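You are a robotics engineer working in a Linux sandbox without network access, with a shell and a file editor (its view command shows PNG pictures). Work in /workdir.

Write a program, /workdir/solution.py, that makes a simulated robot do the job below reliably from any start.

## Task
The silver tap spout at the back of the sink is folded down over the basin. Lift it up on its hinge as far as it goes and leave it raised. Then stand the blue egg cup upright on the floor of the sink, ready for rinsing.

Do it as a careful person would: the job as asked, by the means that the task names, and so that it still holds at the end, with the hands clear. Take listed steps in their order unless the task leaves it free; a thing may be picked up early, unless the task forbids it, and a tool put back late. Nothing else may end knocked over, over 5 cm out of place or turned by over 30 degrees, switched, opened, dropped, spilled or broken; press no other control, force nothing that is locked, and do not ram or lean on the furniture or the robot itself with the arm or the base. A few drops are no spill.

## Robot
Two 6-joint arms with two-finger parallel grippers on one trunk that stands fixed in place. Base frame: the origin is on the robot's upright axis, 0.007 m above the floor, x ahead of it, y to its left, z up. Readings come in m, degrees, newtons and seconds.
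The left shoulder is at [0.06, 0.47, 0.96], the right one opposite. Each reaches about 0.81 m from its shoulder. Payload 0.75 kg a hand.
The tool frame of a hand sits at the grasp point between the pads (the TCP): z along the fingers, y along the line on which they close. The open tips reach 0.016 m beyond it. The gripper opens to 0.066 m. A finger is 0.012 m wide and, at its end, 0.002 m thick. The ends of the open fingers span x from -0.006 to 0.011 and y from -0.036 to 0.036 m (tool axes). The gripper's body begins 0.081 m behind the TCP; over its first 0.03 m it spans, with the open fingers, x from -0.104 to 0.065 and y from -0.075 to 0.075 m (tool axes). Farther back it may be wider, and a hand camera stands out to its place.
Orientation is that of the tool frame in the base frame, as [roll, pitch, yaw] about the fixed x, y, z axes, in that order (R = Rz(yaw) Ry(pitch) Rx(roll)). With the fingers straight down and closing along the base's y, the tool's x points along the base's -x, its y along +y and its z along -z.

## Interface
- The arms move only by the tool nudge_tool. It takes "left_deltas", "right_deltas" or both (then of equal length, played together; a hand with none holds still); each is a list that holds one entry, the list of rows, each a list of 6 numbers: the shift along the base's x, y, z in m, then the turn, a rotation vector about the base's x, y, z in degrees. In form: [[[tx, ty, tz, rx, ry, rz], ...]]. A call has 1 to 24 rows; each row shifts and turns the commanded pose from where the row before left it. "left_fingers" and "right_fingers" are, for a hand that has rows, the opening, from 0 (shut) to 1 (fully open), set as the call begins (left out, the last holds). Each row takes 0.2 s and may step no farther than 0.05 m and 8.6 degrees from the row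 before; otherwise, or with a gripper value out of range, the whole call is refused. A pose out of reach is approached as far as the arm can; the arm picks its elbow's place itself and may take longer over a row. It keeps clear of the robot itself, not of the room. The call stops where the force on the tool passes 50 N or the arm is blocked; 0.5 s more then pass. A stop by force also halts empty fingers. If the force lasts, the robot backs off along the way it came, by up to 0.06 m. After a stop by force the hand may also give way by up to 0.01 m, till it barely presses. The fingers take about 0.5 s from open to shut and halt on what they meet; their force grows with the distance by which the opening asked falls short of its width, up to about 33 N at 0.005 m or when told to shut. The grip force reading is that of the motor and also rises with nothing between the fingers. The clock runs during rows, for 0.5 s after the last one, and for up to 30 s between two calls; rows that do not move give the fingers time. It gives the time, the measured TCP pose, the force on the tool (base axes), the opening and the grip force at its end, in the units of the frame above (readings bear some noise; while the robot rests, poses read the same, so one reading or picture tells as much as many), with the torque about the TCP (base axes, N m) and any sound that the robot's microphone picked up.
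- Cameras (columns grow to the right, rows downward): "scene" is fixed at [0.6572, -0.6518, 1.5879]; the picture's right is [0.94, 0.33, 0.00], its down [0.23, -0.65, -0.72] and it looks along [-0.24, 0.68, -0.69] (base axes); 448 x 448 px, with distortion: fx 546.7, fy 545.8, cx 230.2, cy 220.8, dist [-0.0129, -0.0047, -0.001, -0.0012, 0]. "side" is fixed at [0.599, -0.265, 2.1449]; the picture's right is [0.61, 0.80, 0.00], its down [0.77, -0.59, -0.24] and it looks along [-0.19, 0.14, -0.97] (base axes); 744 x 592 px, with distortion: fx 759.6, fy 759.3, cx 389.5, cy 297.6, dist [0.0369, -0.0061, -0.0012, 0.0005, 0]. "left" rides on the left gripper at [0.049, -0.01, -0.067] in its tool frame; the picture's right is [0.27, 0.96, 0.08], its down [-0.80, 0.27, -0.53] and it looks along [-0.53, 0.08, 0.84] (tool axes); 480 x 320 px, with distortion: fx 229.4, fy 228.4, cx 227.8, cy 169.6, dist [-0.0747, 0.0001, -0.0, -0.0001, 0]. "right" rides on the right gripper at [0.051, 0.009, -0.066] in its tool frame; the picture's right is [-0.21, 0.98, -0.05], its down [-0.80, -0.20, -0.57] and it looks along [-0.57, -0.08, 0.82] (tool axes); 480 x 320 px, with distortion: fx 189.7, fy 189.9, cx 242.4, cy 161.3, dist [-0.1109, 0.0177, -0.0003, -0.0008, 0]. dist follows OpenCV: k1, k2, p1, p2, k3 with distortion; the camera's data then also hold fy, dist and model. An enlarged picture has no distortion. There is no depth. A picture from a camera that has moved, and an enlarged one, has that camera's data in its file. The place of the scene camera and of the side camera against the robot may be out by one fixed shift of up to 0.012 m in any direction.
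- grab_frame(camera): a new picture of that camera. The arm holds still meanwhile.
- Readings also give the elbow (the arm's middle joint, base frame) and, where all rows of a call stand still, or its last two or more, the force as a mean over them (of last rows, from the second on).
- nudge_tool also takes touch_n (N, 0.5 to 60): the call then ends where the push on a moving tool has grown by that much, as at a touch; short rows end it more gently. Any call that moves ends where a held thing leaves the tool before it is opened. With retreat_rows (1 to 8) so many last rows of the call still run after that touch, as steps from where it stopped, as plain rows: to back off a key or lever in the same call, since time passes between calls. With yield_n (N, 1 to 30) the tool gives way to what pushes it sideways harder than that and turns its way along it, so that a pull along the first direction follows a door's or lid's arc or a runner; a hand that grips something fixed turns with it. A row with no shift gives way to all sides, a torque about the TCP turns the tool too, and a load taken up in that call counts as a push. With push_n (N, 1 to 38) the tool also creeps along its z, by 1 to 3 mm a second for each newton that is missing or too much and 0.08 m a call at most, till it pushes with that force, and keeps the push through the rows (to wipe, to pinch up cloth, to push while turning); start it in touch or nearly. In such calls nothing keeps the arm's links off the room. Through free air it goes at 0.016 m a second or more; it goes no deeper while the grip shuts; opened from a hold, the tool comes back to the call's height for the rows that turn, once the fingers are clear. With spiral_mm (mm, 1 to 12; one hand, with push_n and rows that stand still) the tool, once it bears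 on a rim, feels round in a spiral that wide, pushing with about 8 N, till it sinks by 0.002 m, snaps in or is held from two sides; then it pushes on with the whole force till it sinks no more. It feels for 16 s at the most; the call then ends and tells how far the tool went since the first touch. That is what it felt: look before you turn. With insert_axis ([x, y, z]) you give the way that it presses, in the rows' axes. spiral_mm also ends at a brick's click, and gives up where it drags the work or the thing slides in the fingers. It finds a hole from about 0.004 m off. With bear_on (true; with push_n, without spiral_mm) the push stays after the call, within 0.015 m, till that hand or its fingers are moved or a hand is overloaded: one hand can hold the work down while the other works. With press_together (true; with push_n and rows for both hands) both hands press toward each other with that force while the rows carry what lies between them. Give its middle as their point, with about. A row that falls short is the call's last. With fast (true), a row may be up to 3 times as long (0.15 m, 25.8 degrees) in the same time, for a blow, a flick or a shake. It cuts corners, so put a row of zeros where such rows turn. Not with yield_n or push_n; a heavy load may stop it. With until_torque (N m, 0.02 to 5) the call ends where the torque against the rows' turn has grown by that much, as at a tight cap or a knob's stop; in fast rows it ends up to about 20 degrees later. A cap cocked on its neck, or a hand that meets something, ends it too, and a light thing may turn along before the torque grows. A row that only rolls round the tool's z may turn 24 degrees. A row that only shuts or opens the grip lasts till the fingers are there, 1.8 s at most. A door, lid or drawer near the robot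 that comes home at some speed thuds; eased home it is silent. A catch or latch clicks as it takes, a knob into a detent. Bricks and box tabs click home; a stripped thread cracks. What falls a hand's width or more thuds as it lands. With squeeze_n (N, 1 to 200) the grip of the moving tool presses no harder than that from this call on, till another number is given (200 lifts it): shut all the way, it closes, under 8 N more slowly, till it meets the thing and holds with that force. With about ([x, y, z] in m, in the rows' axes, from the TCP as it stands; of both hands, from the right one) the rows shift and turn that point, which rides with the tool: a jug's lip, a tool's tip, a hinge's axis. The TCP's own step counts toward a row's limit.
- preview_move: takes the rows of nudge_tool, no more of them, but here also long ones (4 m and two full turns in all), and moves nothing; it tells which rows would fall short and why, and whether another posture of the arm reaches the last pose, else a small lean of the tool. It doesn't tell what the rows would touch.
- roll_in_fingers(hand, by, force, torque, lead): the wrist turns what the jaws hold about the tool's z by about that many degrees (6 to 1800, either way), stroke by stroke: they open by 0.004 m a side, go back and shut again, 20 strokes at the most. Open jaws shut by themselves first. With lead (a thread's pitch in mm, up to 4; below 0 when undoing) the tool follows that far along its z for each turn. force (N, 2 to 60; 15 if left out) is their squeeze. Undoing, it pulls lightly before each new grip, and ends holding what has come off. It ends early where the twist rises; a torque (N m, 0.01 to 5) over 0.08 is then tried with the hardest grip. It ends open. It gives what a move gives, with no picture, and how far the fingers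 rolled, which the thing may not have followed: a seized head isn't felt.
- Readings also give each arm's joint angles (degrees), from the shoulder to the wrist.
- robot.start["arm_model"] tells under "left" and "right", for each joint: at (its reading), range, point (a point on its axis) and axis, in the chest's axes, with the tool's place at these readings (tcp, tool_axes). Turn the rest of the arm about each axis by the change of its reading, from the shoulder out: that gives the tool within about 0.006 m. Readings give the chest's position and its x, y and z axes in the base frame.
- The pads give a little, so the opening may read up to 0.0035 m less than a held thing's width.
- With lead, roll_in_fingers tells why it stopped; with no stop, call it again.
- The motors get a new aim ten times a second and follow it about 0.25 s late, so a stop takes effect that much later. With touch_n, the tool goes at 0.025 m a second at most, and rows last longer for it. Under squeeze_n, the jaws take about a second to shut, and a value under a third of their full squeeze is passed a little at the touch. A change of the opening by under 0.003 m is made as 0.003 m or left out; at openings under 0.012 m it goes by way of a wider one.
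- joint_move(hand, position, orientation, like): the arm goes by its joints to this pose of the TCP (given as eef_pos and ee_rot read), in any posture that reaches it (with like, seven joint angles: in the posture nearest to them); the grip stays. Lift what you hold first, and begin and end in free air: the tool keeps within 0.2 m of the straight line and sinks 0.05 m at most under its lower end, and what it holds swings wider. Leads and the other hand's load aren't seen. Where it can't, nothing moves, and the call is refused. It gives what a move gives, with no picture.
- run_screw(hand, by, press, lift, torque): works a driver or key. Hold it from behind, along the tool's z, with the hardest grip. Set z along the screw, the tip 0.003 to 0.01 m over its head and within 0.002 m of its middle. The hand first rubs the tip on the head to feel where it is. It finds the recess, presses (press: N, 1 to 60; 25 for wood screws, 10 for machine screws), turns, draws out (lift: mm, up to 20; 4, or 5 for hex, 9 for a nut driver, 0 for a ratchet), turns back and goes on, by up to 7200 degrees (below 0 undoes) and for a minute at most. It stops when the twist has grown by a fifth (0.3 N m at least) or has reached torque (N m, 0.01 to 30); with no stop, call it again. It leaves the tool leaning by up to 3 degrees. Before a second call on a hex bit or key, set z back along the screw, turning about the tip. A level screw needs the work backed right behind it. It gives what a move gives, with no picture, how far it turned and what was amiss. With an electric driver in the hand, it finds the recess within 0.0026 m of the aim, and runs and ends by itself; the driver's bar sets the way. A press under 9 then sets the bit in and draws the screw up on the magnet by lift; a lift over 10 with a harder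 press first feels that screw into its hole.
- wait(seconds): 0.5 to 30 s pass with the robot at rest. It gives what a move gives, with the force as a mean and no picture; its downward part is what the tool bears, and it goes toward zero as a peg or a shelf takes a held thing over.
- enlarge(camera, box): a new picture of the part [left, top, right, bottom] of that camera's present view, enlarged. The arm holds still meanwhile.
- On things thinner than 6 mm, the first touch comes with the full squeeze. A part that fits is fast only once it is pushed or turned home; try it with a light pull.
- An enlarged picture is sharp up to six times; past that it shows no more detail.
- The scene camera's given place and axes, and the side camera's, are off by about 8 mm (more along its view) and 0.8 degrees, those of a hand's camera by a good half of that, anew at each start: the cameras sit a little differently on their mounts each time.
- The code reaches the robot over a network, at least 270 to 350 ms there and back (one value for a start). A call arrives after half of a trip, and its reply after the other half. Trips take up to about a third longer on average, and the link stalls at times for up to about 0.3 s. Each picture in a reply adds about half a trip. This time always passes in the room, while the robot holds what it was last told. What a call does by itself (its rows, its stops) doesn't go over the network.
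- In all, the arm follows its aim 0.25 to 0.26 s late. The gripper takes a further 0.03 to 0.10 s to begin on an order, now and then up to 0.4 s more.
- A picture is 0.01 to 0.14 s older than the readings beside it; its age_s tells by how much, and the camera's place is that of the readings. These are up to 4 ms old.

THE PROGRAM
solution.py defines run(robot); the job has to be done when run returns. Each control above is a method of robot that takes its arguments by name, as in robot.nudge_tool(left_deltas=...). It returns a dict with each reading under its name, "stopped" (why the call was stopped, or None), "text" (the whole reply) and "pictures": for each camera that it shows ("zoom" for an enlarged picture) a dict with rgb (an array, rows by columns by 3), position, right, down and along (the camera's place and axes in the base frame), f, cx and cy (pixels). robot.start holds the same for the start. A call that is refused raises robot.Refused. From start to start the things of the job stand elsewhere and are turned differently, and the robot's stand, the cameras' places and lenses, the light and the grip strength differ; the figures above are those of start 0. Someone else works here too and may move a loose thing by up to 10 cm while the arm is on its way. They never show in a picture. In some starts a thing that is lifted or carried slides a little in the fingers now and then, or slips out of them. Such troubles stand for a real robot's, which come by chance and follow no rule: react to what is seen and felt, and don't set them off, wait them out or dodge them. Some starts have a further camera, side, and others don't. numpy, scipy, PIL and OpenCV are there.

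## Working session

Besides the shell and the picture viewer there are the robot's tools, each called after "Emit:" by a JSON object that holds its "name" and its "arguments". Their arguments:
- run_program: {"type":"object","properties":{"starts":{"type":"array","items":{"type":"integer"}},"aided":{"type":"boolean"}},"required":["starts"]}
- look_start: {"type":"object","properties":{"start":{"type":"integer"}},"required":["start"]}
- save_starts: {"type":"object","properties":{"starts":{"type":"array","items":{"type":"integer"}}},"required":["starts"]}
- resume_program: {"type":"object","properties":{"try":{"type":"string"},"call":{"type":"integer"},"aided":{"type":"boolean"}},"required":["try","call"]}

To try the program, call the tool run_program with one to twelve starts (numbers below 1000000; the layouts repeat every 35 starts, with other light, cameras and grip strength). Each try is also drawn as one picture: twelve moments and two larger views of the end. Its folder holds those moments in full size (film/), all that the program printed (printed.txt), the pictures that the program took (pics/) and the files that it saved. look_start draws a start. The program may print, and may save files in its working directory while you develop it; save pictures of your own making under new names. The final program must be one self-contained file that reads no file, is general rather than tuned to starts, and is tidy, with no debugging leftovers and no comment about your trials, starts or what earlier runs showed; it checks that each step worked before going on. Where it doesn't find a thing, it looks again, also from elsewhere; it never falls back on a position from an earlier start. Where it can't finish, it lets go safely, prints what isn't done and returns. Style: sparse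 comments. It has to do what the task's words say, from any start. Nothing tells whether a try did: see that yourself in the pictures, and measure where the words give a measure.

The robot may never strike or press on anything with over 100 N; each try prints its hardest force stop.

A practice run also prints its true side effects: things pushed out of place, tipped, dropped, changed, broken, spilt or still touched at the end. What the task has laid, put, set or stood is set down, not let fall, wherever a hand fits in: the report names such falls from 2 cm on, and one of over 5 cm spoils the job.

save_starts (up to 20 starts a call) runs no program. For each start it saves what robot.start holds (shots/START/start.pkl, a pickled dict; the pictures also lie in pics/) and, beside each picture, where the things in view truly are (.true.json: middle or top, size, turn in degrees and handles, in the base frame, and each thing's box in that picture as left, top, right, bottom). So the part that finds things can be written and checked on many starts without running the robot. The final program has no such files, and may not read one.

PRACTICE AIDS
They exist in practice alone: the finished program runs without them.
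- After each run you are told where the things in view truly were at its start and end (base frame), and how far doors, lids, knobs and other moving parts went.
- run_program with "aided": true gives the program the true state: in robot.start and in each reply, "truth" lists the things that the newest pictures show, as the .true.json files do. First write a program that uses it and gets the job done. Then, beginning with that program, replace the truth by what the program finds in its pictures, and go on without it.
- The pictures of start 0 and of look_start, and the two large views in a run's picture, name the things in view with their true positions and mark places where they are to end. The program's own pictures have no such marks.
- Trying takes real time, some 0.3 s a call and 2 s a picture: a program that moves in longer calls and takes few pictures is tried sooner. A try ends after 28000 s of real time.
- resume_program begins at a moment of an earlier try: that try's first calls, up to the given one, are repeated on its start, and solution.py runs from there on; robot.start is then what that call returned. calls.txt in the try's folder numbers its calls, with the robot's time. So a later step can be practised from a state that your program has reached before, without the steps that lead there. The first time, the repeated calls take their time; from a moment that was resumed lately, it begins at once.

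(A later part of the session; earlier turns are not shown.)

```bash
cd /workdir; cat > lib0.py <<'E'
import pickle, json, glob, numpy as np, cv2
def load(s):
    return pickle.load(open(f'/workdir/shots/{s}/start.pkl','rb'))
def truth(s):
    T={}
    for f in glob.glob(f'/workdir/shots/{s}/pics/*.true.json'):
        for t in json.load(open(f))['things']:
            T[t['name']]=t
    return T
E
python3 -c "
from lib0 import *
d=load(0)
for k,v in d.items():
    if k!='pictures': print(k,':',v)
for k,v in d['pictures'].items():
    print(k,{a:(b if a!='rgb' else b.shape) for a,b in v.items()})
"
python3 -c "
from lib0 import *
for s in range(40):
    d=load(s);T=truth(s)
    t=T.get('tap spout',{});e=T.get('egg cup',{});k=T.get('sink',{})
    print(s,'tap',t.get('centre'),t.get('pivot'),t.get('axis'),t.get('now'),t.get('shut_open'),'| cup',e.get('centre'),e.get('size'),e.get('tilt'),'| sink',k.get('top'),k.get('size'),k.get('yaw'),'| plug',T.get('sink plug',{}).get('centre'), 'shower',T.get('hand shower',{}).get('centre'))
for s in range(40):
    d=load(s);T=truth(s)
    print(s,d['left_eef_pos'],d['right_eef_pos'],d['right_ee_rot'],d['chest position'],{k:(v['rgb'].shape[:2],round(v['f'])) for k,v in d['pictures'].items()},d['pictures']['scene']['position'],[n for n in T if n not in truth(0)])
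"
```

```text
stopped : None
text : clock: 0.0
left_eef_pos: [0.29, 0.0122, 1.0747]
left_ee_rot: [179.2, -0.3, 179.9]
left_ft_force: [2.0, -4.6, 2.5]
left_torque: [0.15, 0.06, 0.01]
left_grip_width: 0.0661
left_grasp_force: 0.1
left_joint angles: [63.3, 42.6, 0.0, 20.9, 0.0, 117.4, 63.2]
left_elbow: [0.1709, 0.2489, 1.1411]
right_eef_pos: [0.3474, -0.3393, 1.1051]
right_ee_rot: [-179.8, -0.6, 180.0]
right_ft_force: [-0.8, -0.3, -0.4]
right_torque: [-0.03, 0.04, -0.02]
right_grip_width: 0.0661
right_grasp_force: 0.1
right_joint angles: [24.4, -7.3, 0.0, 89.7, 0.0, 98.3, 24.4]
right_elbow: [0.0791, -0.461, 1.265]
chest position: [-0.0, -0.0, 0.9601]
chest axes: [[1.0, -0.0004, 0.0], [0.0004, 1.0, 0.0], [0.0, 0.0, 1.0]]
clock : 0.0
left_eef_pos : [0.29, 0.0122, 1.0747]
left_ee_rot : [179.2, -0.3, 179.9]
left_ft_force : [2.0, -4.6, 2.5]
left_torque : [0.15, 0.06, 0.01]
left_grip_width : 0.0661
left_grasp_force : 0.1
left_joint angles : [63.3, 42.6, 0.0, 20.9, 0.0, 117.4, 63.2]
left_elbow : [0.1709, 0.2489, 1.1411]
right_eef_pos : [0.3474, -0.3393, 1.1051]
right_ee_rot : [-179.8, -0.6, 180.0]
right_ft_force : [-0.8, -0.3, -0.4]
right_torque : [-0.03, 0.04, -0.02]
right_grip_width : 0.0661
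right_grasp_force : 0.1
right_joint angles : [24.4, -7.3, 0.0, 89.7, 0.0, 98.3, 24.4]
right_elbow : [0.0791, -0.461, 1.265]
chest position : [-0.0, -0.0, 0.9601]
chest axes : [[1.0, -0.0004, 0.0], [0.0004, 1.0, 0.0], [0.0, 0.0, 1.0]]
arm_model : {'left': {'at': [63.3, 42.59, 0.0, 20.91, -0.01, 117.37, 63.2], 'range': [[-175.0, 175.0], [-104.0, 70.0], [0.0, 0.0], [2.0, 178.0], [-175.0, 175.0], [-105.0, 126.0], [-175.0, 175.0]], 'point': [[0.06, 0.47, -0.0481], [0.06, 0.47, 0.0], [0.06, 0.47, 0.0], [0.1709, 0.2495, 0.1806], [0.2513, 0.0896, 0.2698], [0.2915, 0.0096, 0.3145], [0.2908, 0.011, 0.2097]], 'axis': [[0.0, 0.0, -1.0], [0.8934, 0.4493, 0.0], [0.0, 0.0, 0.0], [0.8934, 0.4493, 0.0], [-0.4021, 0.7995, -0.4463], [0.8933, 0.4494, 0.0001], [0.0066, -0.0135, 0.9999]], 'slides': [False, False, False, False, False, False, False], 'tcp': [0.2903, 0.0123, 0.1147], 'tool_axes': [[-1.0, 0.0009, 0.0059], [0.0009, 0.9999, 0.0135], [-0.0058, 0.0135, -0.9999]]}, 'right': {'at': [24.44, -7.33, 0.0, 89.74, 0.05, 98.26, 24.37], 'range': [[-175.0, 175.0], [-104.0, 70.0], [0.0, 0.0], [2.0, 178.0], [-175.0, 175.0], [-105.0, 126.0], [-175.0, 175.0]], 'point': [[0.06, -0.47, -0.048], [0.06, -0.47, 0.0], [0.06, -0.47, 0.0], [0.0789, -0.4614, 0.3051], [0.2594, -0.3794, 0.3316], [0.3497, -0.3383, 0.3448], [0.3485, -0.3388, 0.24]], 'axis': [[0.0, 0.0, 1.0], [-0.4138, 0.9104, 0.0], [0.0, 0.0, 0.0], [-0.4138, 0.9104, 0.0], [0.9024, 0.4101, 0.132], [-0.4139, 0.9103, 0.0008], [-0.0111, -0.0041, -0.9999]], 'slides': [False, False, False, False, False, False, False], 'tcp': [0.3475, -0.3392, 0.145], 'tool_axes': [[-0.9999, -0.0006, 0.0103], [-0.0006, 1.0, -0.0041], [-0.0103, -0.0041, -0.9999]]}}
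scene {'position': array([ 0.6572, -0.6518,  1.5879]), 'right': array([0.9447, 0.328 , 0.    ]), 'down': array([ 0.2266, -0.6527, -0.7229]), 'along': array([-0.2371,  0.6829, -0.6909]), 'f': 546.7, 'cx': 230.2, 'cy': 220.8, 'fy': 545.8, 'dist': array([-0.0129, -0.0047, -0.001 , -0.0012,  0.    ]), 'model': 'radial', 'age_s': 0.047, 'rgb': (448, 448, 3)}
right {'position': array([ 0.2974, -0.3293,  1.1729]), 'right': array([0.2065, 0.9775, 0.0428]), 'down': array([ 0.8024, -0.1943,  0.5642]), 'along': array([ 0.5598, -0.0821, -0.8245]), 'f': 189.7, 'cx': 242.4, 'cy': 161.3, 'fy': 189.9, 'dist': array([-0.1109,  0.0177, -0.0003, -0.0008,  0.    ]), 'model': 'radial', 'age_s': 0.015, 'rgb': (320, 480, 3)}
left {'position': array([2.4170e-01, 1.0000e-03, 1.1416e+00]), 'right': array([-0.2734,  0.9598, -0.0629]), 'down': array([0.8066, 0.2644, 0.5286]), 'along': array([ 0.5241,  0.0938, -0.8465]), 'f': 229.4, 'cx': 227.8, 'cy': 169.6, 'fy': 228.4, 'dist': array([-0.0747,  0.0001, -0.    , -0.0001,  0.    ]), 'model': 'radial', 'age_s': 0.029, 'rgb': (320, 480, 3)}
side {'position': array([ 0.599 , -0.265 ,  2.1449]), 'right': array([0.6064, 0.7951, 0.    ]), 'down': array([ 0.7723, -0.589 , -0.2381]), 'along': array([-0.1893,  0.1444, -0.9712]), 'f': 759.6, 'cx': 389.5, 'cy': 297.6, 'fy': 759.3, 'dist': array([ 0.0369, -0.0061, -0.0012,  0.0005,  0.    ]), 'model': 'radial', 'age_s': 0.044, 'rgb': (592, 744, 3)}
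0 tap [0.656, -0.254, 0.887] [0.75, -0.277, 0.888] [0.01, -1.0, 0.0] 52.0 [0.0, 52.0] | cup [0.359, 0.012, 0.894] [0.048, 0.048, 0.063] 0 | sink [0.533, -0.224, 0.747] [0.27, 0.22] -89.0 | plug [0.544, -0.229, 0.755] shower [0.695, -0.089, 0.914]
1 tap [0.695, -0.198, 0.898] [0.789, -0.218, 0.899] [0.04, -1.0, 0.0] 52.0 [0.0, 52.0] | cup [0.367, 0.015, 0.904] [0.051, 0.051, 0.059] 0 | sink [0.57, -0.171, 0.758] [0.27, 0.22] -88.0 | plug [0.581, -0.176, 0.767] shower None
2 tap [0.62, -0.28, 0.903] [0.714, -0.303, 0.904] [0.0, -1.0, 0.0] 52.0 [0.0, 52.0] | cup [0.326, -0.014, 0.909] [0.048, 0.048, 0.06] 0 | sink [0.497, -0.249, 0.763] [0.27, 0.22] -90.0 | plug None shower None
3 tap [0.644, -0.128, 0.896] [0.739, -0.148, 0.897] [0.04, -1.0, 0.0] 52.0 [0.0, 52.0] | cup [0.335, 0.148, 0.905] [0.051, 0.051, 0.066] 0 | sink [0.52, -0.102, 0.756] [0.27, 0.22] -88.0 | plug [0.531, -0.106, 0.764] shower [0.678, 0.038, 0.923]
4 tap [0.697, -0.226, 0.888] [0.789, -0.253, 0.889] [-0.03, -1.0, 0.0] 52.0 [0.0, 52.0] | cup [0.419, 0.045, 0.896] [0.052, 0.052, 0.064] 0 | sink [0.574, -0.19, 0.748] [0.27, 0.22] -92.0 | plug None shower None
5 tap [0.665, -0.108, 0.892] [0.76, -0.125, 0.893] [0.07, -1.0, 0.0] 52.0 [0.0, 52.0] | cup [0.373, 0.142, 0.9] [0.05, 0.05, 0.063] 0 | sink [0.54, -0.085, 0.752] [0.27, 0.22] -86.0 | plug None shower [0.693, 0.059, 0.92]
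6 tap [0.688, -0.22, 0.884] [0.779, -0.254, 0.885] [-0.11, -0.99, 0.0] 52.0 [0.0, 52.0] | cup [0.424, 0.093, 0.892] [0.051, 0.051, 0.064] 0 | sink [0.569, -0.175, 0.744] [0.27, 0.22] -96.0 | plug None shower None
7 tap [0.653, -0.201, 0.898] [0.746, -0.227, 0.899] [-0.02, -1.0, 0.0] 52.0 [0.0, 52.0] | cup [0.366, 0.061, 0.903] [0.05, 0.05, 0.057] 0 | sink [0.53, -0.167, 0.758] [0.27, 0.22] -91.0 | plug [0.541, -0.172, 0.766] shower [0.696, -0.037, 0.925]
8 tap [0.727, -0.206, 0.887] [0.821, -0.23, 0.888] [-0.01, -1.0, 0.0] 52.0 [0.0, 52.0] | cup [0.424, 0.067, 0.892] [0.052, 0.052, 0.059] 0 | sink [0.604, -0.173, 0.747] [0.27, 0.22] -90.0 | plug [0.615, -0.179, 0.755] shower None
9 tap [0.668, -0.118, 0.891] [0.763, -0.135, 0.892] [0.06, -1.0, 0.0] 52.0 [0.0, 52.0] | cup [0.353, 0.11, 0.897] [0.049, 0.049, 0.059] 0 | sink [0.543, -0.094, 0.751] [0.27, 0.22] -86.0 | plug [0.555, -0.098, 0.76] shower [0.698, 0.049, 0.919]
10 tap [0.66, -0.134, 0.888] [0.754, -0.155, 0.889] [0.03, -1.0, 0.0] 52.0 [0.0, 52.0] | cup [0.373, 0.122, 0.894] [0.052, 0.052, 0.061] 0 | sink [0.536, -0.105, 0.748] [0.27, 0.22] -89.0 | plug None shower [0.695, 0.032, 0.915]
11 tap [0.679, -0.134, 0.893] [0.773, -0.156, 0.894] [0.02, -1.0, 0.0] 52.0 [0.0, 52.0] | cup [0.401, 0.124, 0.898] [0.051, 0.051, 0.058] 0 | sink [0.555, -0.104, 0.753] [0.27, 0.22] -89.0 | plug [0.566, -0.109, 0.762] shower None
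12 tap [0.655, -0.133, 0.902] [0.75, -0.147, 0.903] [0.09, -1.0, 0.0] 52.0 [0.0, 52.0] | cup [0.373, 0.103, 0.908] [0.05, 0.05, 0.061] 0 | sink [0.529, -0.113, 0.762] [0.27, 0.22] -85.0 | plug [0.541, -0.117, 0.77] shower [0.679, 0.035, 0.929]
13 tap [0.651, -0.143, 0.903] [0.746, -0.165, 0.904] [0.02, -1.0, 0.0] 52.0 [0.0, 52.0] | cup [0.369, 0.133, 0.911] [0.052, 0.052, 0.065] 0 | sink [0.528, -0.114, 0.763] [0.27, 0.22] -89.0 | plug None shower [0.688, 0.022, 0.931]
14 tap [0.598, -0.35, 0.885] [0.689, -0.382, 0.886] [-0.1, -1.0, 0.0] 52.0 [0.0, 52.0] | cup [0.354, -0.056, 0.891] [0.054, 0.054, 0.061] 0 | sink [0.479, -0.307, 0.745] [0.27, 0.22] -95.0 | plug None shower None
15 tap [0.668, -0.146, 0.894] [0.763, -0.164, 0.895] [0.06, -1.0, 0.0] 52.0 [0.0, 52.0] | cup [0.345, 0.103, 0.9] [0.049, 0.049, 0.06] 0 | sink [0.543, -0.121, 0.754] [0.27, 0.22] -87.0 | plug None shower [0.698, 0.021, 0.922]
16 tap [0.666, -0.174, 0.902] [0.759, -0.201, 0.903] [-0.05, -1.0, 0.0] 52.0 [0.0, 52.0] | cup [0.37, 0.103, 0.908] [0.049, 0.049, 0.059] 0 | sink [0.545, -0.137, 0.762] [0.27, 0.22] -93.0 | plug [0.555, -0.142, 0.771] shower None
17 tap [0.651, -0.173, 0.904] [0.745, -0.193, 0.905] [0.03, -1.0, 0.0] 52.0 [0.0, 52.0] | cup [0.351, 0.066, 0.913] [0.049, 0.049, 0.066] 0 | sink [0.526, -0.145, 0.764] [0.27, 0.22] -88.0 | plug [0.537, -0.15, 0.772] shower [0.685, -0.007, 0.931]
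18 tap [0.704, -0.244, 0.901] [0.795, -0.278, 0.902] [-0.12, -0.99, 0.0] 52.0 [0.0, 52.0] | cup [0.493, 0.064, 0.908] [0.05, 0.05, 0.061] 0 | sink [0.586, -0.198, 0.761] [0.27, 0.22] -97.0 | plug None shower None
19 tap [0.692, -0.192, 0.9] [0.785, -0.22, 0.901] [-0.05, -1.0, 0.0] 52.0 [0.0, 52.0] | cup [0.403, 0.086, 0.908] [0.052, 0.052, 0.064] 0 | sink [0.571, -0.155, 0.76] [0.27, 0.22] -93.0 | plug None shower None
20 tap [0.631, -0.118, 0.901] [0.726, -0.135, 0.902] [0.08, -1.0, 0.0] 52.0 [0.0, 52.0] | cup [0.315, 0.129, 0.909] [0.05, 0.05, 0.064] 0 | sink [0.506, -0.096, 0.761] [0.27, 0.22] -86.0 | plug [0.517, -0.1, 0.77] shower [0.658, 0.049, 0.929]
21 tap [0.717, -0.18, 0.894] [0.812, -0.197, 0.895] [0.07, -1.0, 0.0] 52.0 [0.0, 52.0] | cup [0.474, 0.073, 0.899] [0.047, 0.047, 0.058] 0 | sink [0.592, -0.158, 0.754] [0.27, 0.22] -86.0 | plug None shower None
22 tap [0.673, -0.114, 0.888] [0.767, -0.134, 0.889] [0.04, -1.0, 0.0] 52.0 [0.0, 52.0] | cup [0.376, 0.16, 0.894] [0.052, 0.052, 0.06] 0 | sink [0.548, -0.087, 0.748] [0.27, 0.22] -88.0 | plug [0.559, -0.092, 0.757] shower [0.706, 0.052, 0.916]
23 tap [0.677, -0.192, 0.898] [0.769, -0.222, 0.899] [-0.07, -1.0, 0.0] 52.0 [0.0, 52.0] | cup [0.427, 0.082, 0.906] [0.05, 0.05, 0.065] 0 | sink [0.556, -0.152, 0.758] [0.27, 0.22] -94.0 | plug None shower None
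24 tap [0.617, -0.094, 0.886] [0.712, -0.111, 0.887] [0.07, -1.0, 0.0] 52.0 [0.0, 52.0] | cup [0.315, 0.139, 0.892] [0.051, 0.051, 0.06] 0 | sink [0.492, -0.072, 0.746] [0.27, 0.22] -86.0 | plug [0.503, -0.076, 0.755] shower [0.644, 0.073, 0.914]
25 tap [0.662, -0.202, 0.898] [0.758, -0.216, 0.899] [0.1, -1.0, 0.0] 52.0 [0.0, 52.0] | cup [0.395, 0.057, 0.906] [0.047, 0.047, 0.064] 0 | sink [0.537, -0.183, 0.758] [0.27, 0.22] -84.0 | plug [0.548, -0.187, 0.767] shower [0.686, -0.034, 0.926]
26 tap [0.593, -0.448, 0.896] [0.684, -0.482, 0.897] [-0.11, -0.99, 0.0] 52.0 [0.0, 52.0] | cup [0.307, -0.183, 0.901] [0.052, 0.052, 0.058] 0 | sink [0.474, -0.403, 0.756] [0.27, 0.22] -97.0 | plug [0.485, -0.409, 0.764] shower [0.652, -0.289, 0.923]
27 tap [0.696, -0.197, 0.9] [0.791, -0.213, 0.901] [0.08, -1.0, 0.0] 52.0 [0.0, 52.0] | cup [0.383, 0.025, 0.907] [0.05, 0.05, 0.062] 0 | sink [0.57, -0.175, 0.76] [0.27, 0.22] -86.0 | plug [0.582, -0.179, 0.768] shower None
28 tap [0.672, -0.231, 0.898] [0.763, -0.262, 0.899] [-0.08, -1.0, 0.0] 52.0 [0.0, 52.0] | cup [0.478, 0.063, 0.904] [0.047, 0.047, 0.061] 0 | sink [0.551, -0.19, 0.758] [0.27, 0.22] -95.0 | plug None shower None
29 tap [0.616, -0.156, 0.9] [0.712, -0.171, 0.901] [0.09, -1.0, 0.0] 52.0 [0.0, 52.0] | cup [0.304, 0.091, 0.909] [0.05, 0.05, 0.066] 0 | sink [0.491, -0.136, 0.76] [0.27, 0.22] -85.0 | plug [0.502, -0.14, 0.768] shower [0.641, 0.012, 0.927]
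30 tap [0.651, -0.217, 0.897] [0.747, -0.231, 0.898] [0.1, -1.0, 0.0] 52.0 [0.0, 52.0] | cup [0.335, 0.002, 0.904] [0.049, 0.049, 0.062] 0 | sink [0.526, -0.198, 0.757] [0.27, 0.22] -84.0 | plug [0.537, -0.202, 0.765] shower None
31 tap [0.648, -0.109, 0.894] [0.744, -0.122, 0.895] [0.12, -0.99, 0.0] 52.0 [0.0, 52.0] | cup [0.373, 0.139, 0.902] [0.048, 0.048, 0.066] 0 | sink [0.522, -0.092, 0.754] [0.27, 0.22] -83.0 | plug None shower [0.668, 0.059, 0.921]
32 tap [0.672, -0.217, 0.9] [0.768, -0.23, 0.902] [0.1, -0.99, 0.0] 52.0 [0.0, 52.0] | cup [0.419, 0.027, 0.909] [0.052, 0.052, 0.065] 0 | sink [0.546, -0.198, 0.76] [0.27, 0.22] -84.0 | plug [0.558, -0.202, 0.769] shower [0.695, -0.048, 0.928]
33 tap [0.659, -0.163, 0.891] [0.754, -0.182, 0.892] [0.05, -1.0, 0.0] 52.0 [0.0, 52.0] | cup [0.335, 0.11, 0.897] [0.047, 0.047, 0.06] 0 | sink [0.535, -0.138, 0.751] [0.27, 0.22] -87.0 | plug [0.546, -0.143, 0.76] shower [0.69, 0.004, 0.919]
34 tap [0.639, -0.093, 0.896] [0.734, -0.107, 0.897] [0.1, -0.99, 0.0] 52.0 [0.0, 52.0] | cup [0.305, 0.1, 0.903] [0.047, 0.047, 0.062] 0 | sink [0.513, -0.075, 0.756] [0.27, 0.22] -84.0 | plug [0.524, -0.078, 0.765] shower [0.661, 0.075, 0.924]
35 tap [0.656, -0.254, 0.887] [0.75, -0.277, 0.888] [0.01, -1.0, 0.0] 52.0 [0.0, 52.0] | cup [0.359, 0.012, 0.894] [0.048, 0.048, 0.063] 0 | sink [0.533, -0.224, 0.747] [0.27, 0.22] -89.0 | plug [0.544, -0.229, 0.755] shower [0.695, -0.089, 0.914]
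36 tap [0.695, -0.198, 0.898] [0.789, -0.218, 0.899] [0.04, -1.0, 0.0] 52.0 [0.0, 52.0] | cup [0.367, 0.015, 0.904] [0.051, 0.051, 0.059] 0 | sink [0.57, -0.171, 0.758] [0.27, 0.22] -88.0 | plug [0.581, -0.176, 0.767] shower None
37 tap [0.62, -0.28, 0.903] [0.714, -0.303, 0.904] [0.0, -1.0, 0.0] 52.0 [0.0, 52.0] | cup [0.326, -0.014, 0.909] [0.048, 0.048, 0.06] 0 | sink [0.497, -0.249, 0.763] [0.27, 0.22] -90.0 | plug [0.508, -0.254, 0.772] shower [0.659, -0.115, 0.931]
38 tap [0.644, -0.128, 0.896] [0.739, -0.148, 0.897] [0.04, -1.0, 0.0] 52.0 [0.0, 52.0] | cup [0.335, 0.148, 0.905] [0.051, 0.051, 0.066] 0 | sink [0.52, -0.102, 0.756] [0.27, 0.22] -88.0 | plug [0.531, -0.106, 0.764] shower [0.677, 0.038, 0.923]
39 tap [0.696, -0.226, 0.888] [0.789, -0.253, 0.889] [-0.03, -1.0, 0.0] 52.0 [0.0, 52.0] | cup [0.419, 0.045, 0.896] [0.052, 0.052, 0.064] 0 | sink [0.574, -0.19, 0.748] [0.27, 0.22] -92.0 | plug [0.585, -0.196, 0.756] shower None
0 [0.29, 0.0122, 1.0747] [0.3474, -0.3393, 1.1051] [-179.8, -0.6, 180.0] [-0.0, -0.0, 0.9601] {'scene': ((448, 448), 547), 'right': ((320, 480), 190), 'left': ((320, 480), 229), 'side': ((592, 744), 760)} [ 0.6572 -0.6518  1.5879] []
1 [0.2897, 0.0241, 1.0834] [0.3133, -0.2776, 1.0854] [-179.6, -0.5, -179.9] [0.0001, -0.0, 0.96] {'scene': ((448, 448), 378), 'right': ((320, 480), 209), 'left': ((320, 480), 184), 'side': ((592, 744), 586)} [0.6252 0.4802 1.537 ] []
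2 [0.2999, 0.47, 1.157] [0.271, -0.3199, 1.1934] [-179.7, -0.5, 180.0] [-0.0, -0.0, 0.9601] {'scene': ((448, 448), 605), 'right': ((320, 480), 196), 'left': ((320, 480), 220), 'side': ((592, 744), 560)} [0.2719 0.6169 1.7736] ['left igniter button', 'wire clip', 'draining board']
3 [0.2787, 0.0827, 1.0795] [0.3036, -0.1823, 1.0802] [-179.6, -0.5, -180.0] [0.0, -0.0002, 0.9599] {'scene': ((448, 448), 548), 'right': ((320, 480), 174), 'left': ((320, 480), 181), 'side': ((592, 744), 588)} [ 0.6201 -0.5812  1.5591] ['cutlery drawer']
4 [0.2855, 0.0547, 1.0776] [0.311, -0.2803, 1.1499] [-179.7, -0.5, -179.9] [0.0, 0.0001, 0.9599] {'scene': ((448, 448), 522), 'right': ((320, 480), 212), 'left': ((320, 480), 187), 'side': ((592, 744), 768)} [ 0.6129 -0.5876  1.6402] []
5 [0.2809, 0.0732, 1.0812] [0.2973, -0.1933, 1.1427] [-179.4, -0.4, -180.0] [0.0001, -0.0, 0.9599] {'scene': ((448, 448), 611), 'right': ((320, 480), 192), 'left': ((320, 480), 203), 'side': ((592, 744), 555)} [0.5824 0.627  1.4565] []
6 [0.2898, 0.0214, 1.0725] [0.2958, -0.195, 1.118] [-179.5, -0.5, -180.0] [-0.0, -0.0, 0.96] {'scene': ((448, 448), 551), 'right': ((320, 480), 163), 'left': ((320, 480), 212), 'side': ((592, 744), 829)} [0.7547 0.4557 1.5269] []
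7 [0.2862, 0.0501, 1.0806] [0.3505, -0.3046, 1.0825] [-179.7, -0.6, 179.7] [-0.0001, 0.0001, 0.96] {'scene': ((448, 448), 629), 'right': ((320, 480), 184), 'left': ((320, 480), 174), 'side': ((592, 744), 551)} [0.5192 0.8703 1.6504] ['tap knob', 'cutlery drawer']
8 [0.284, 0.0602, 1.0718] [0.3379, -0.2471, 1.0735] [-179.7, -0.5, -179.9] [-0.0002, -0.0001, 0.96] {'scene': ((448, 448), 402), 'right': ((320, 480), 180), 'left': ((320, 480), 196), 'side': ((592, 744), 658)} [0.5104 0.5947 1.4451] []
9 [0.277, 0.086, 1.0756] [0.3098, -0.1719, 1.1091] [-179.5, -0.5, -179.9] [0.0, -0.0002, 0.96] {'scene': ((448, 448), 387), 'right': ((320, 480), 200), 'left': ((320, 480), 216), 'side': ((592, 744), 687)} [0.3961 0.565  1.542 ] []
10 [0.2811, 0.0706, 1.075] [0.1977, -0.8039, 1.1076] [179.7, -0.3, 179.9] [-0.0, -0.0, 0.96] {'scene': ((448, 448), 397), 'right': ((320, 480), 207), 'left': ((320, 480), 192), 'side': ((592, 744), 804)} [0.3952 0.347  1.7448] []
11 [0.28, 0.0766, 1.098] [0.3524, -0.2249, 1.0778] [-179.6, -0.6, 180.0] [0.0001, 0.0001, 0.9601] {'scene': ((448, 448), 378), 'right': ((320, 480), 188), 'left': ((320, 480), 196), 'side': ((592, 744), 788)} [0.6533 0.5013 1.5532] ['cutlery drawer']
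12 [0.272, 0.1034, 1.0897] [0.3108, -0.169, 1.0899] [-179.5, -0.5, -180.0] [-0.0001, -0.0001, 0.96] {'scene': ((448, 448), 617), 'right': ((320, 480), 207), 'left': ((320, 480), 235), 'side': ((592, 744), 729)} [0.1179 0.7787 1.7628] ['cutlery drawer']
13 [0.2798, 0.0784, 1.0935] [0.194, -0.8048, 1.0901] [179.6, -0.3, 179.9] [-0.0001, 0.0, 0.96] {'scene': ((448, 448), 429), 'right': ((320, 480), 207), 'left': ((320, 480), 195), 'side': ((592, 744), 796)} [0.2934 0.5734 1.4816] []
14 [0.395, 0.4705, 1.0354] [0.316, -0.427, 1.1904] [179.9, -0.6, 180.0] [0.0, 0.0001, 0.96] {'scene': ((448, 448), 546), 'right': ((320, 480), 203), 'left': ((320, 480), 225), 'side': ((592, 744), 726)} [ 0.6161 -0.7864  1.5016] ['left igniter button', 'draining board', 'wire clip']
15 [0.2868, 0.0472, 1.0794] [0.2864, -0.208, 1.1456] [-179.6, -0.5, 180.0] [-0.0001, 0.0002, 0.9602] {'scene': ((448, 448), 515), 'right': ((320, 480), 161), 'left': ((320, 480), 201), 'side': ((592, 744), 631)} [ 0.5914 -0.5816  1.6063] []
16 [0.2791, 0.0813, 1.0879] [0.3746, -0.3082, 1.0896] [-179.8, -0.4, -179.8] [0.0, -0.0001, 0.9599] {'scene': ((448, 448), 579), 'right': ((320, 480), 219), 'left': ((320, 480), 240), 'side': ((592, 744), 837)} [ 0.6395 -0.5848  1.6339] ['tap knob']
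17 [0.2881, 0.0327, 1.0867] [0.3391, -0.2456, 1.0886] [-179.6, -0.3, 179.8] [-0.0001, 0.0, 0.9599] {'scene': ((448, 448), 557), 'right': ((320, 480), 164), 'left': ((320, 480), 182), 'side': ((592, 744), 652)} [ 0.6156 -0.5388  1.6411] ['cutlery drawer', 'tap knob']
18 [0.2837, 0.0635, 1.0888] [0.1286, -0.7262, 1.1499] [-179.7, 0.0, 180.0] [-0.0, 0.0001, 0.9601] {'scene': ((448, 448), 372), 'right': ((320, 480), 218), 'left': ((320, 480), 182), 'side': ((592, 744), 796)} [0.7347 0.3147 1.65  ] []
19 [0.2871, 0.0445, 1.0903] [0.28, -0.2169, 1.1254] [-179.5, -0.5, -179.9] [-0.0, -0.0, 0.96] {'scene': ((448, 448), 508), 'right': ((320, 480), 205), 'left': ((320, 480), 181), 'side': ((592, 744), 476)} [ 0.5613 -0.6602  1.5761] []
20 [0.2774, 0.0867, 1.092] [0.342, -0.2397, 1.0923] [-179.4, -0.5, -179.8] [-0.0, -0.0002, 0.9601] {'scene': ((448, 448), 572), 'right': ((320, 480), 171), 'left': ((320, 480), 179), 'side': ((592, 744), 579)} [ 0.6212 -0.4927  1.6418] ['tap knob', 'cutlery drawer']
21 [0.2797, 0.0786, 1.0783] [0.3092, -0.1728, 1.1223] [-179.5, -0.4, -179.9] [0.0, -0.0, 0.96] {'scene': ((448, 448), 569), 'right': ((320, 480), 211), 'left': ((320, 480), 197), 'side': ((592, 744), 796)} [ 0.7526 -0.4822  1.6402] []
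22 [0.2777, 0.0835, 1.0754] [0.3159, -0.1585, 1.0746] [-179.5, -0.6, 180.0] [0.0001, 0.0002, 0.9599] {'scene': ((448, 448), 521), 'right': ((320, 480), 187), 'left': ((320, 480), 166), 'side': ((592, 744), 760)} [ 0.5969 -0.5347  1.6033] ['cutlery drawer']
23 [0.2775, 0.0834, 1.0888] [0.2917, -0.2008, 1.1251] [-179.5, -0.6, 180.0] [0.0001, 0.0, 0.96] {'scene': ((448, 448), 617), 'right': ((320, 480), 184), 'left': ((320, 480), 198), 'side': ((592, 744), 812)} [ 0.6392 -0.7583  1.9229] []
24 [0.2737, 0.0973, 1.0938] [0.3111, -0.1692, 1.0725] [-179.4, -0.6, 180.0] [-0.0001, -0.0, 0.96] {'scene': ((448, 448), 586), 'right': ((320, 480), 204), 'left': ((320, 480), 181), 'side': ((592, 744), 566)} [0.5887 0.5848 1.4822] ['cutlery drawer', 'tap knob']
25 [0.2836, 0.0624, 1.0882] [0.3088, -0.2822, 1.1201] [-179.6, -0.6, -179.9] [0.0, -0.0001, 0.96] {'scene': ((448, 448), 526), 'right': ((320, 480), 212), 'left': ((320, 480), 202), 'side': ((592, 744), 720)} [0.6518 0.4124 1.6035] ['wire clip']
26 [0.3002, 0.4703, 1.1571] [0.3448, -0.4754, 1.1623] [179.9, -0.5, 180.0] [-0.0001, 0.0001, 0.9599] {'scene': ((448, 448), 342), 'right': ((320, 480), 202), 'left': ((320, 480), 184), 'side': ((592, 744), 762)} [-0.1397 -0.2853  1.8257] ['draining board', 'tap knob']
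27 [0.2832, 0.0656, 1.0879] [0.3973, -0.3372, 1.0894] [-179.6, -0.6, -180.0] [-0.0001, 0.0, 0.9599] {'scene': ((448, 448), 458), 'right': ((320, 480), 168), 'left': ((320, 480), 206), 'side': ((592, 744), 699)} [0.2727 0.4908 1.5408] ['tap knob']
28 [0.2859, 0.0501, 1.0851] [0.2936, -0.1978, 1.1301] [-179.8, -0.4, -179.9] [-0.0001, 0.0, 0.96] {'scene': ((448, 448), 590), 'right': ((320, 480), 181), 'left': ((320, 480), 188), 'side': ((592, 744), 638)} [0.7151 0.5239 1.927 ] []
29 [0.2778, 0.0848, 1.0917] [0.3035, -0.1831, 1.0928] [-179.5, -0.4, 180.0] [-0.0001, -0.0001, 0.9601] {'scene': ((448, 448), 617), 'right': ((320, 480), 227), 'left': ((320, 480), 175), 'side': ((592, 744), 577)} [0.1183 0.9116 1.626 ] ['cutlery drawer', 'wire clip']
30 [0.396, 0.4705, 1.0825] [0.4179, -0.3982, 1.0862] [180.0, -0.6, -179.7] [0.0001, -0.0, 0.9602] {'scene': ((448, 448), 486), 'right': ((320, 480), 217), 'left': ((320, 480), 177), 'side': ((592, 744), 542)} [0.1495 0.6679 1.6397] ['left igniter button', 'wire clip', 'draining board', 'tap knob']
31 [0.2774, 0.0869, 1.0858] [0.2345, -0.6669, 1.1227] [179.4, -0.7, -180.0] [0.0001, 0.0, 0.9601] {'scene': ((448, 448), 597), 'right': ((320, 480), 182), 'left': ((320, 480), 183), 'side': ((592, 744), 642)} [0.5602 0.7488 1.85  ] []
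32 [0.2829, 0.0674, 1.0907] [0.4022, -0.3308, 1.0926] [-179.7, -0.6, -180.0] [0.0001, 0.0, 0.9599] {'scene': ((448, 448), 487), 'right': ((320, 480), 166), 'left': ((320, 480), 202), 'side': ((592, 744), 534)} [0.614  0.3636 1.6378] ['tap knob', 'wire clip', 'left igniter button', 'cutlery drawer']
33 [0.2819, 0.0664, 1.0769] [0.3048, -0.1797, 1.0782] [-179.2, -0.8, 179.7] [-0.0, -0.0, 0.9602] {'scene': ((448, 448), 569), 'right': ((320, 480), 164), 'left': ((320, 480), 169), 'side': ((592, 744), 675)} [ 0.6477 -0.7397  1.4055] ['cutlery drawer']
34 [0.2689, 0.1087, 1.0856] [0.3089, -0.1722, 1.1199] [-179.2, -0.8, -179.9] [-0.0, -0.0001, 0.96] {'scene': ((448, 448), 611), 'right': ((320, 480), 196), 'left': ((320, 480), 188), 'side': ((592, 744), 567)} [0.2749 0.937  1.6422] []
35 [0.2862, 0.0498, 1.0751] [0.3343, -0.2977, 1.1198] [-179.6, -0.6, -180.0] [0.0, -0.0, 0.9598] {'scene': ((448, 448), 489), 'right': ((320, 480), 226), 'left': ((320, 480), 200), 'side': ((592, 744), 562)} [0.2618 0.4487 1.5633] ['wire clip', 'left igniter button']
36 [0.2891, 0.0284, 1.0835] [0.3001, -0.1889, 1.0847] [-179.4, -0.5, -180.0] [0.0001, -0.0002, 0.9599] {'scene': ((448, 448), 442), 'right': ((320, 480), 200), 'left': ((320, 480), 172), 'side': ((592, 744), 820)} [ 0.5229 -0.6715  1.6002] []
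37 [0.3, 0.47, 1.1542] [0.3083, -0.2838, 1.1581] [-179.5, -0.5, -180.0] [-0.0, 0.0001, 0.9599] {'scene': ((448, 448), 526), 'right': ((320, 480), 173), 'left': ((320, 480), 191), 'side': ((592, 744), 617)} [0.5803 0.7412 1.6374] ['left igniter button', 'wire clip', 'draining board']
38 [0.2737, 0.0982, 1.0793] [0.2622, -0.1248, 1.08] [-179.1, -0.5, -180.0] [0.0002, 0.0, 0.96] {'scene': ((448, 448), 599), 'right': ((320, 480), 173), 'left': ((320, 480), 170), 'side': ((592, 744), 804)} [ 0.5502 -0.6051  1.5603] []
39 [0.2857, 0.0537, 1.0779] [0.3516, -0.2871, 1.0792] [-179.6, -0.4, 179.7] [-0.0, 0.0, 0.9599] {'scene': ((448, 448), 557), 'right': ((320, 480), 205), 'left': ((320, 480), 199), 'side': ((592, 744), 509)} [ 0.6285 -0.7603  1.4645] []
```

```bash
cd /workdir; mkdir -p v; cat >> lib0.py <<'E'
def sheet(ims, cols, path, labels=None, size=None):
    if size: ims=[cv2.resize(i,size,interpolation=cv2.INTER_AREA if size[0]<i.shape[1] else cv2.INTER_CUBIC) for i in ims]
    h=max(i.shape[0] for i in ims); w=max(i.shape[1] for i in ims)
    rows=(len(ims)+cols-1)//cols
    S=np.zeros((rows*h,cols*w,3),np.uint8)
    for n,i in enumerate(ims):
        i=np.ascontiguousarray(i).copy()
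        if labels is not None: cv2.putText(i,str(labels[n]),(4,16),0,0.55,(255,255,0),1,cv2.LINE_AA)
        S[n//cols*h:n//cols*h+i.shape[0],n%cols*w:n%cols*w+i.shape[1]]=i
    cv2.imwrite(path,S[...,::-1])
E
python3 -c "
from lib0 import *
D=[load(s) for s in range(40)]
sheet([d['pictures']['scene']['rgb'] for d in D[:20]],5,'v/scene_a.png',range(20),(380,380))
sheet([d['pictures']['side']['rgb'] for d in D[:12]],4,'v/side_a.png',range(20),(496,395))
sheet([d['pictures']['right']['rgb'] for d in D[:20]],4,'v/right_a.png',range(20))
"
```

```text
(no output)
```

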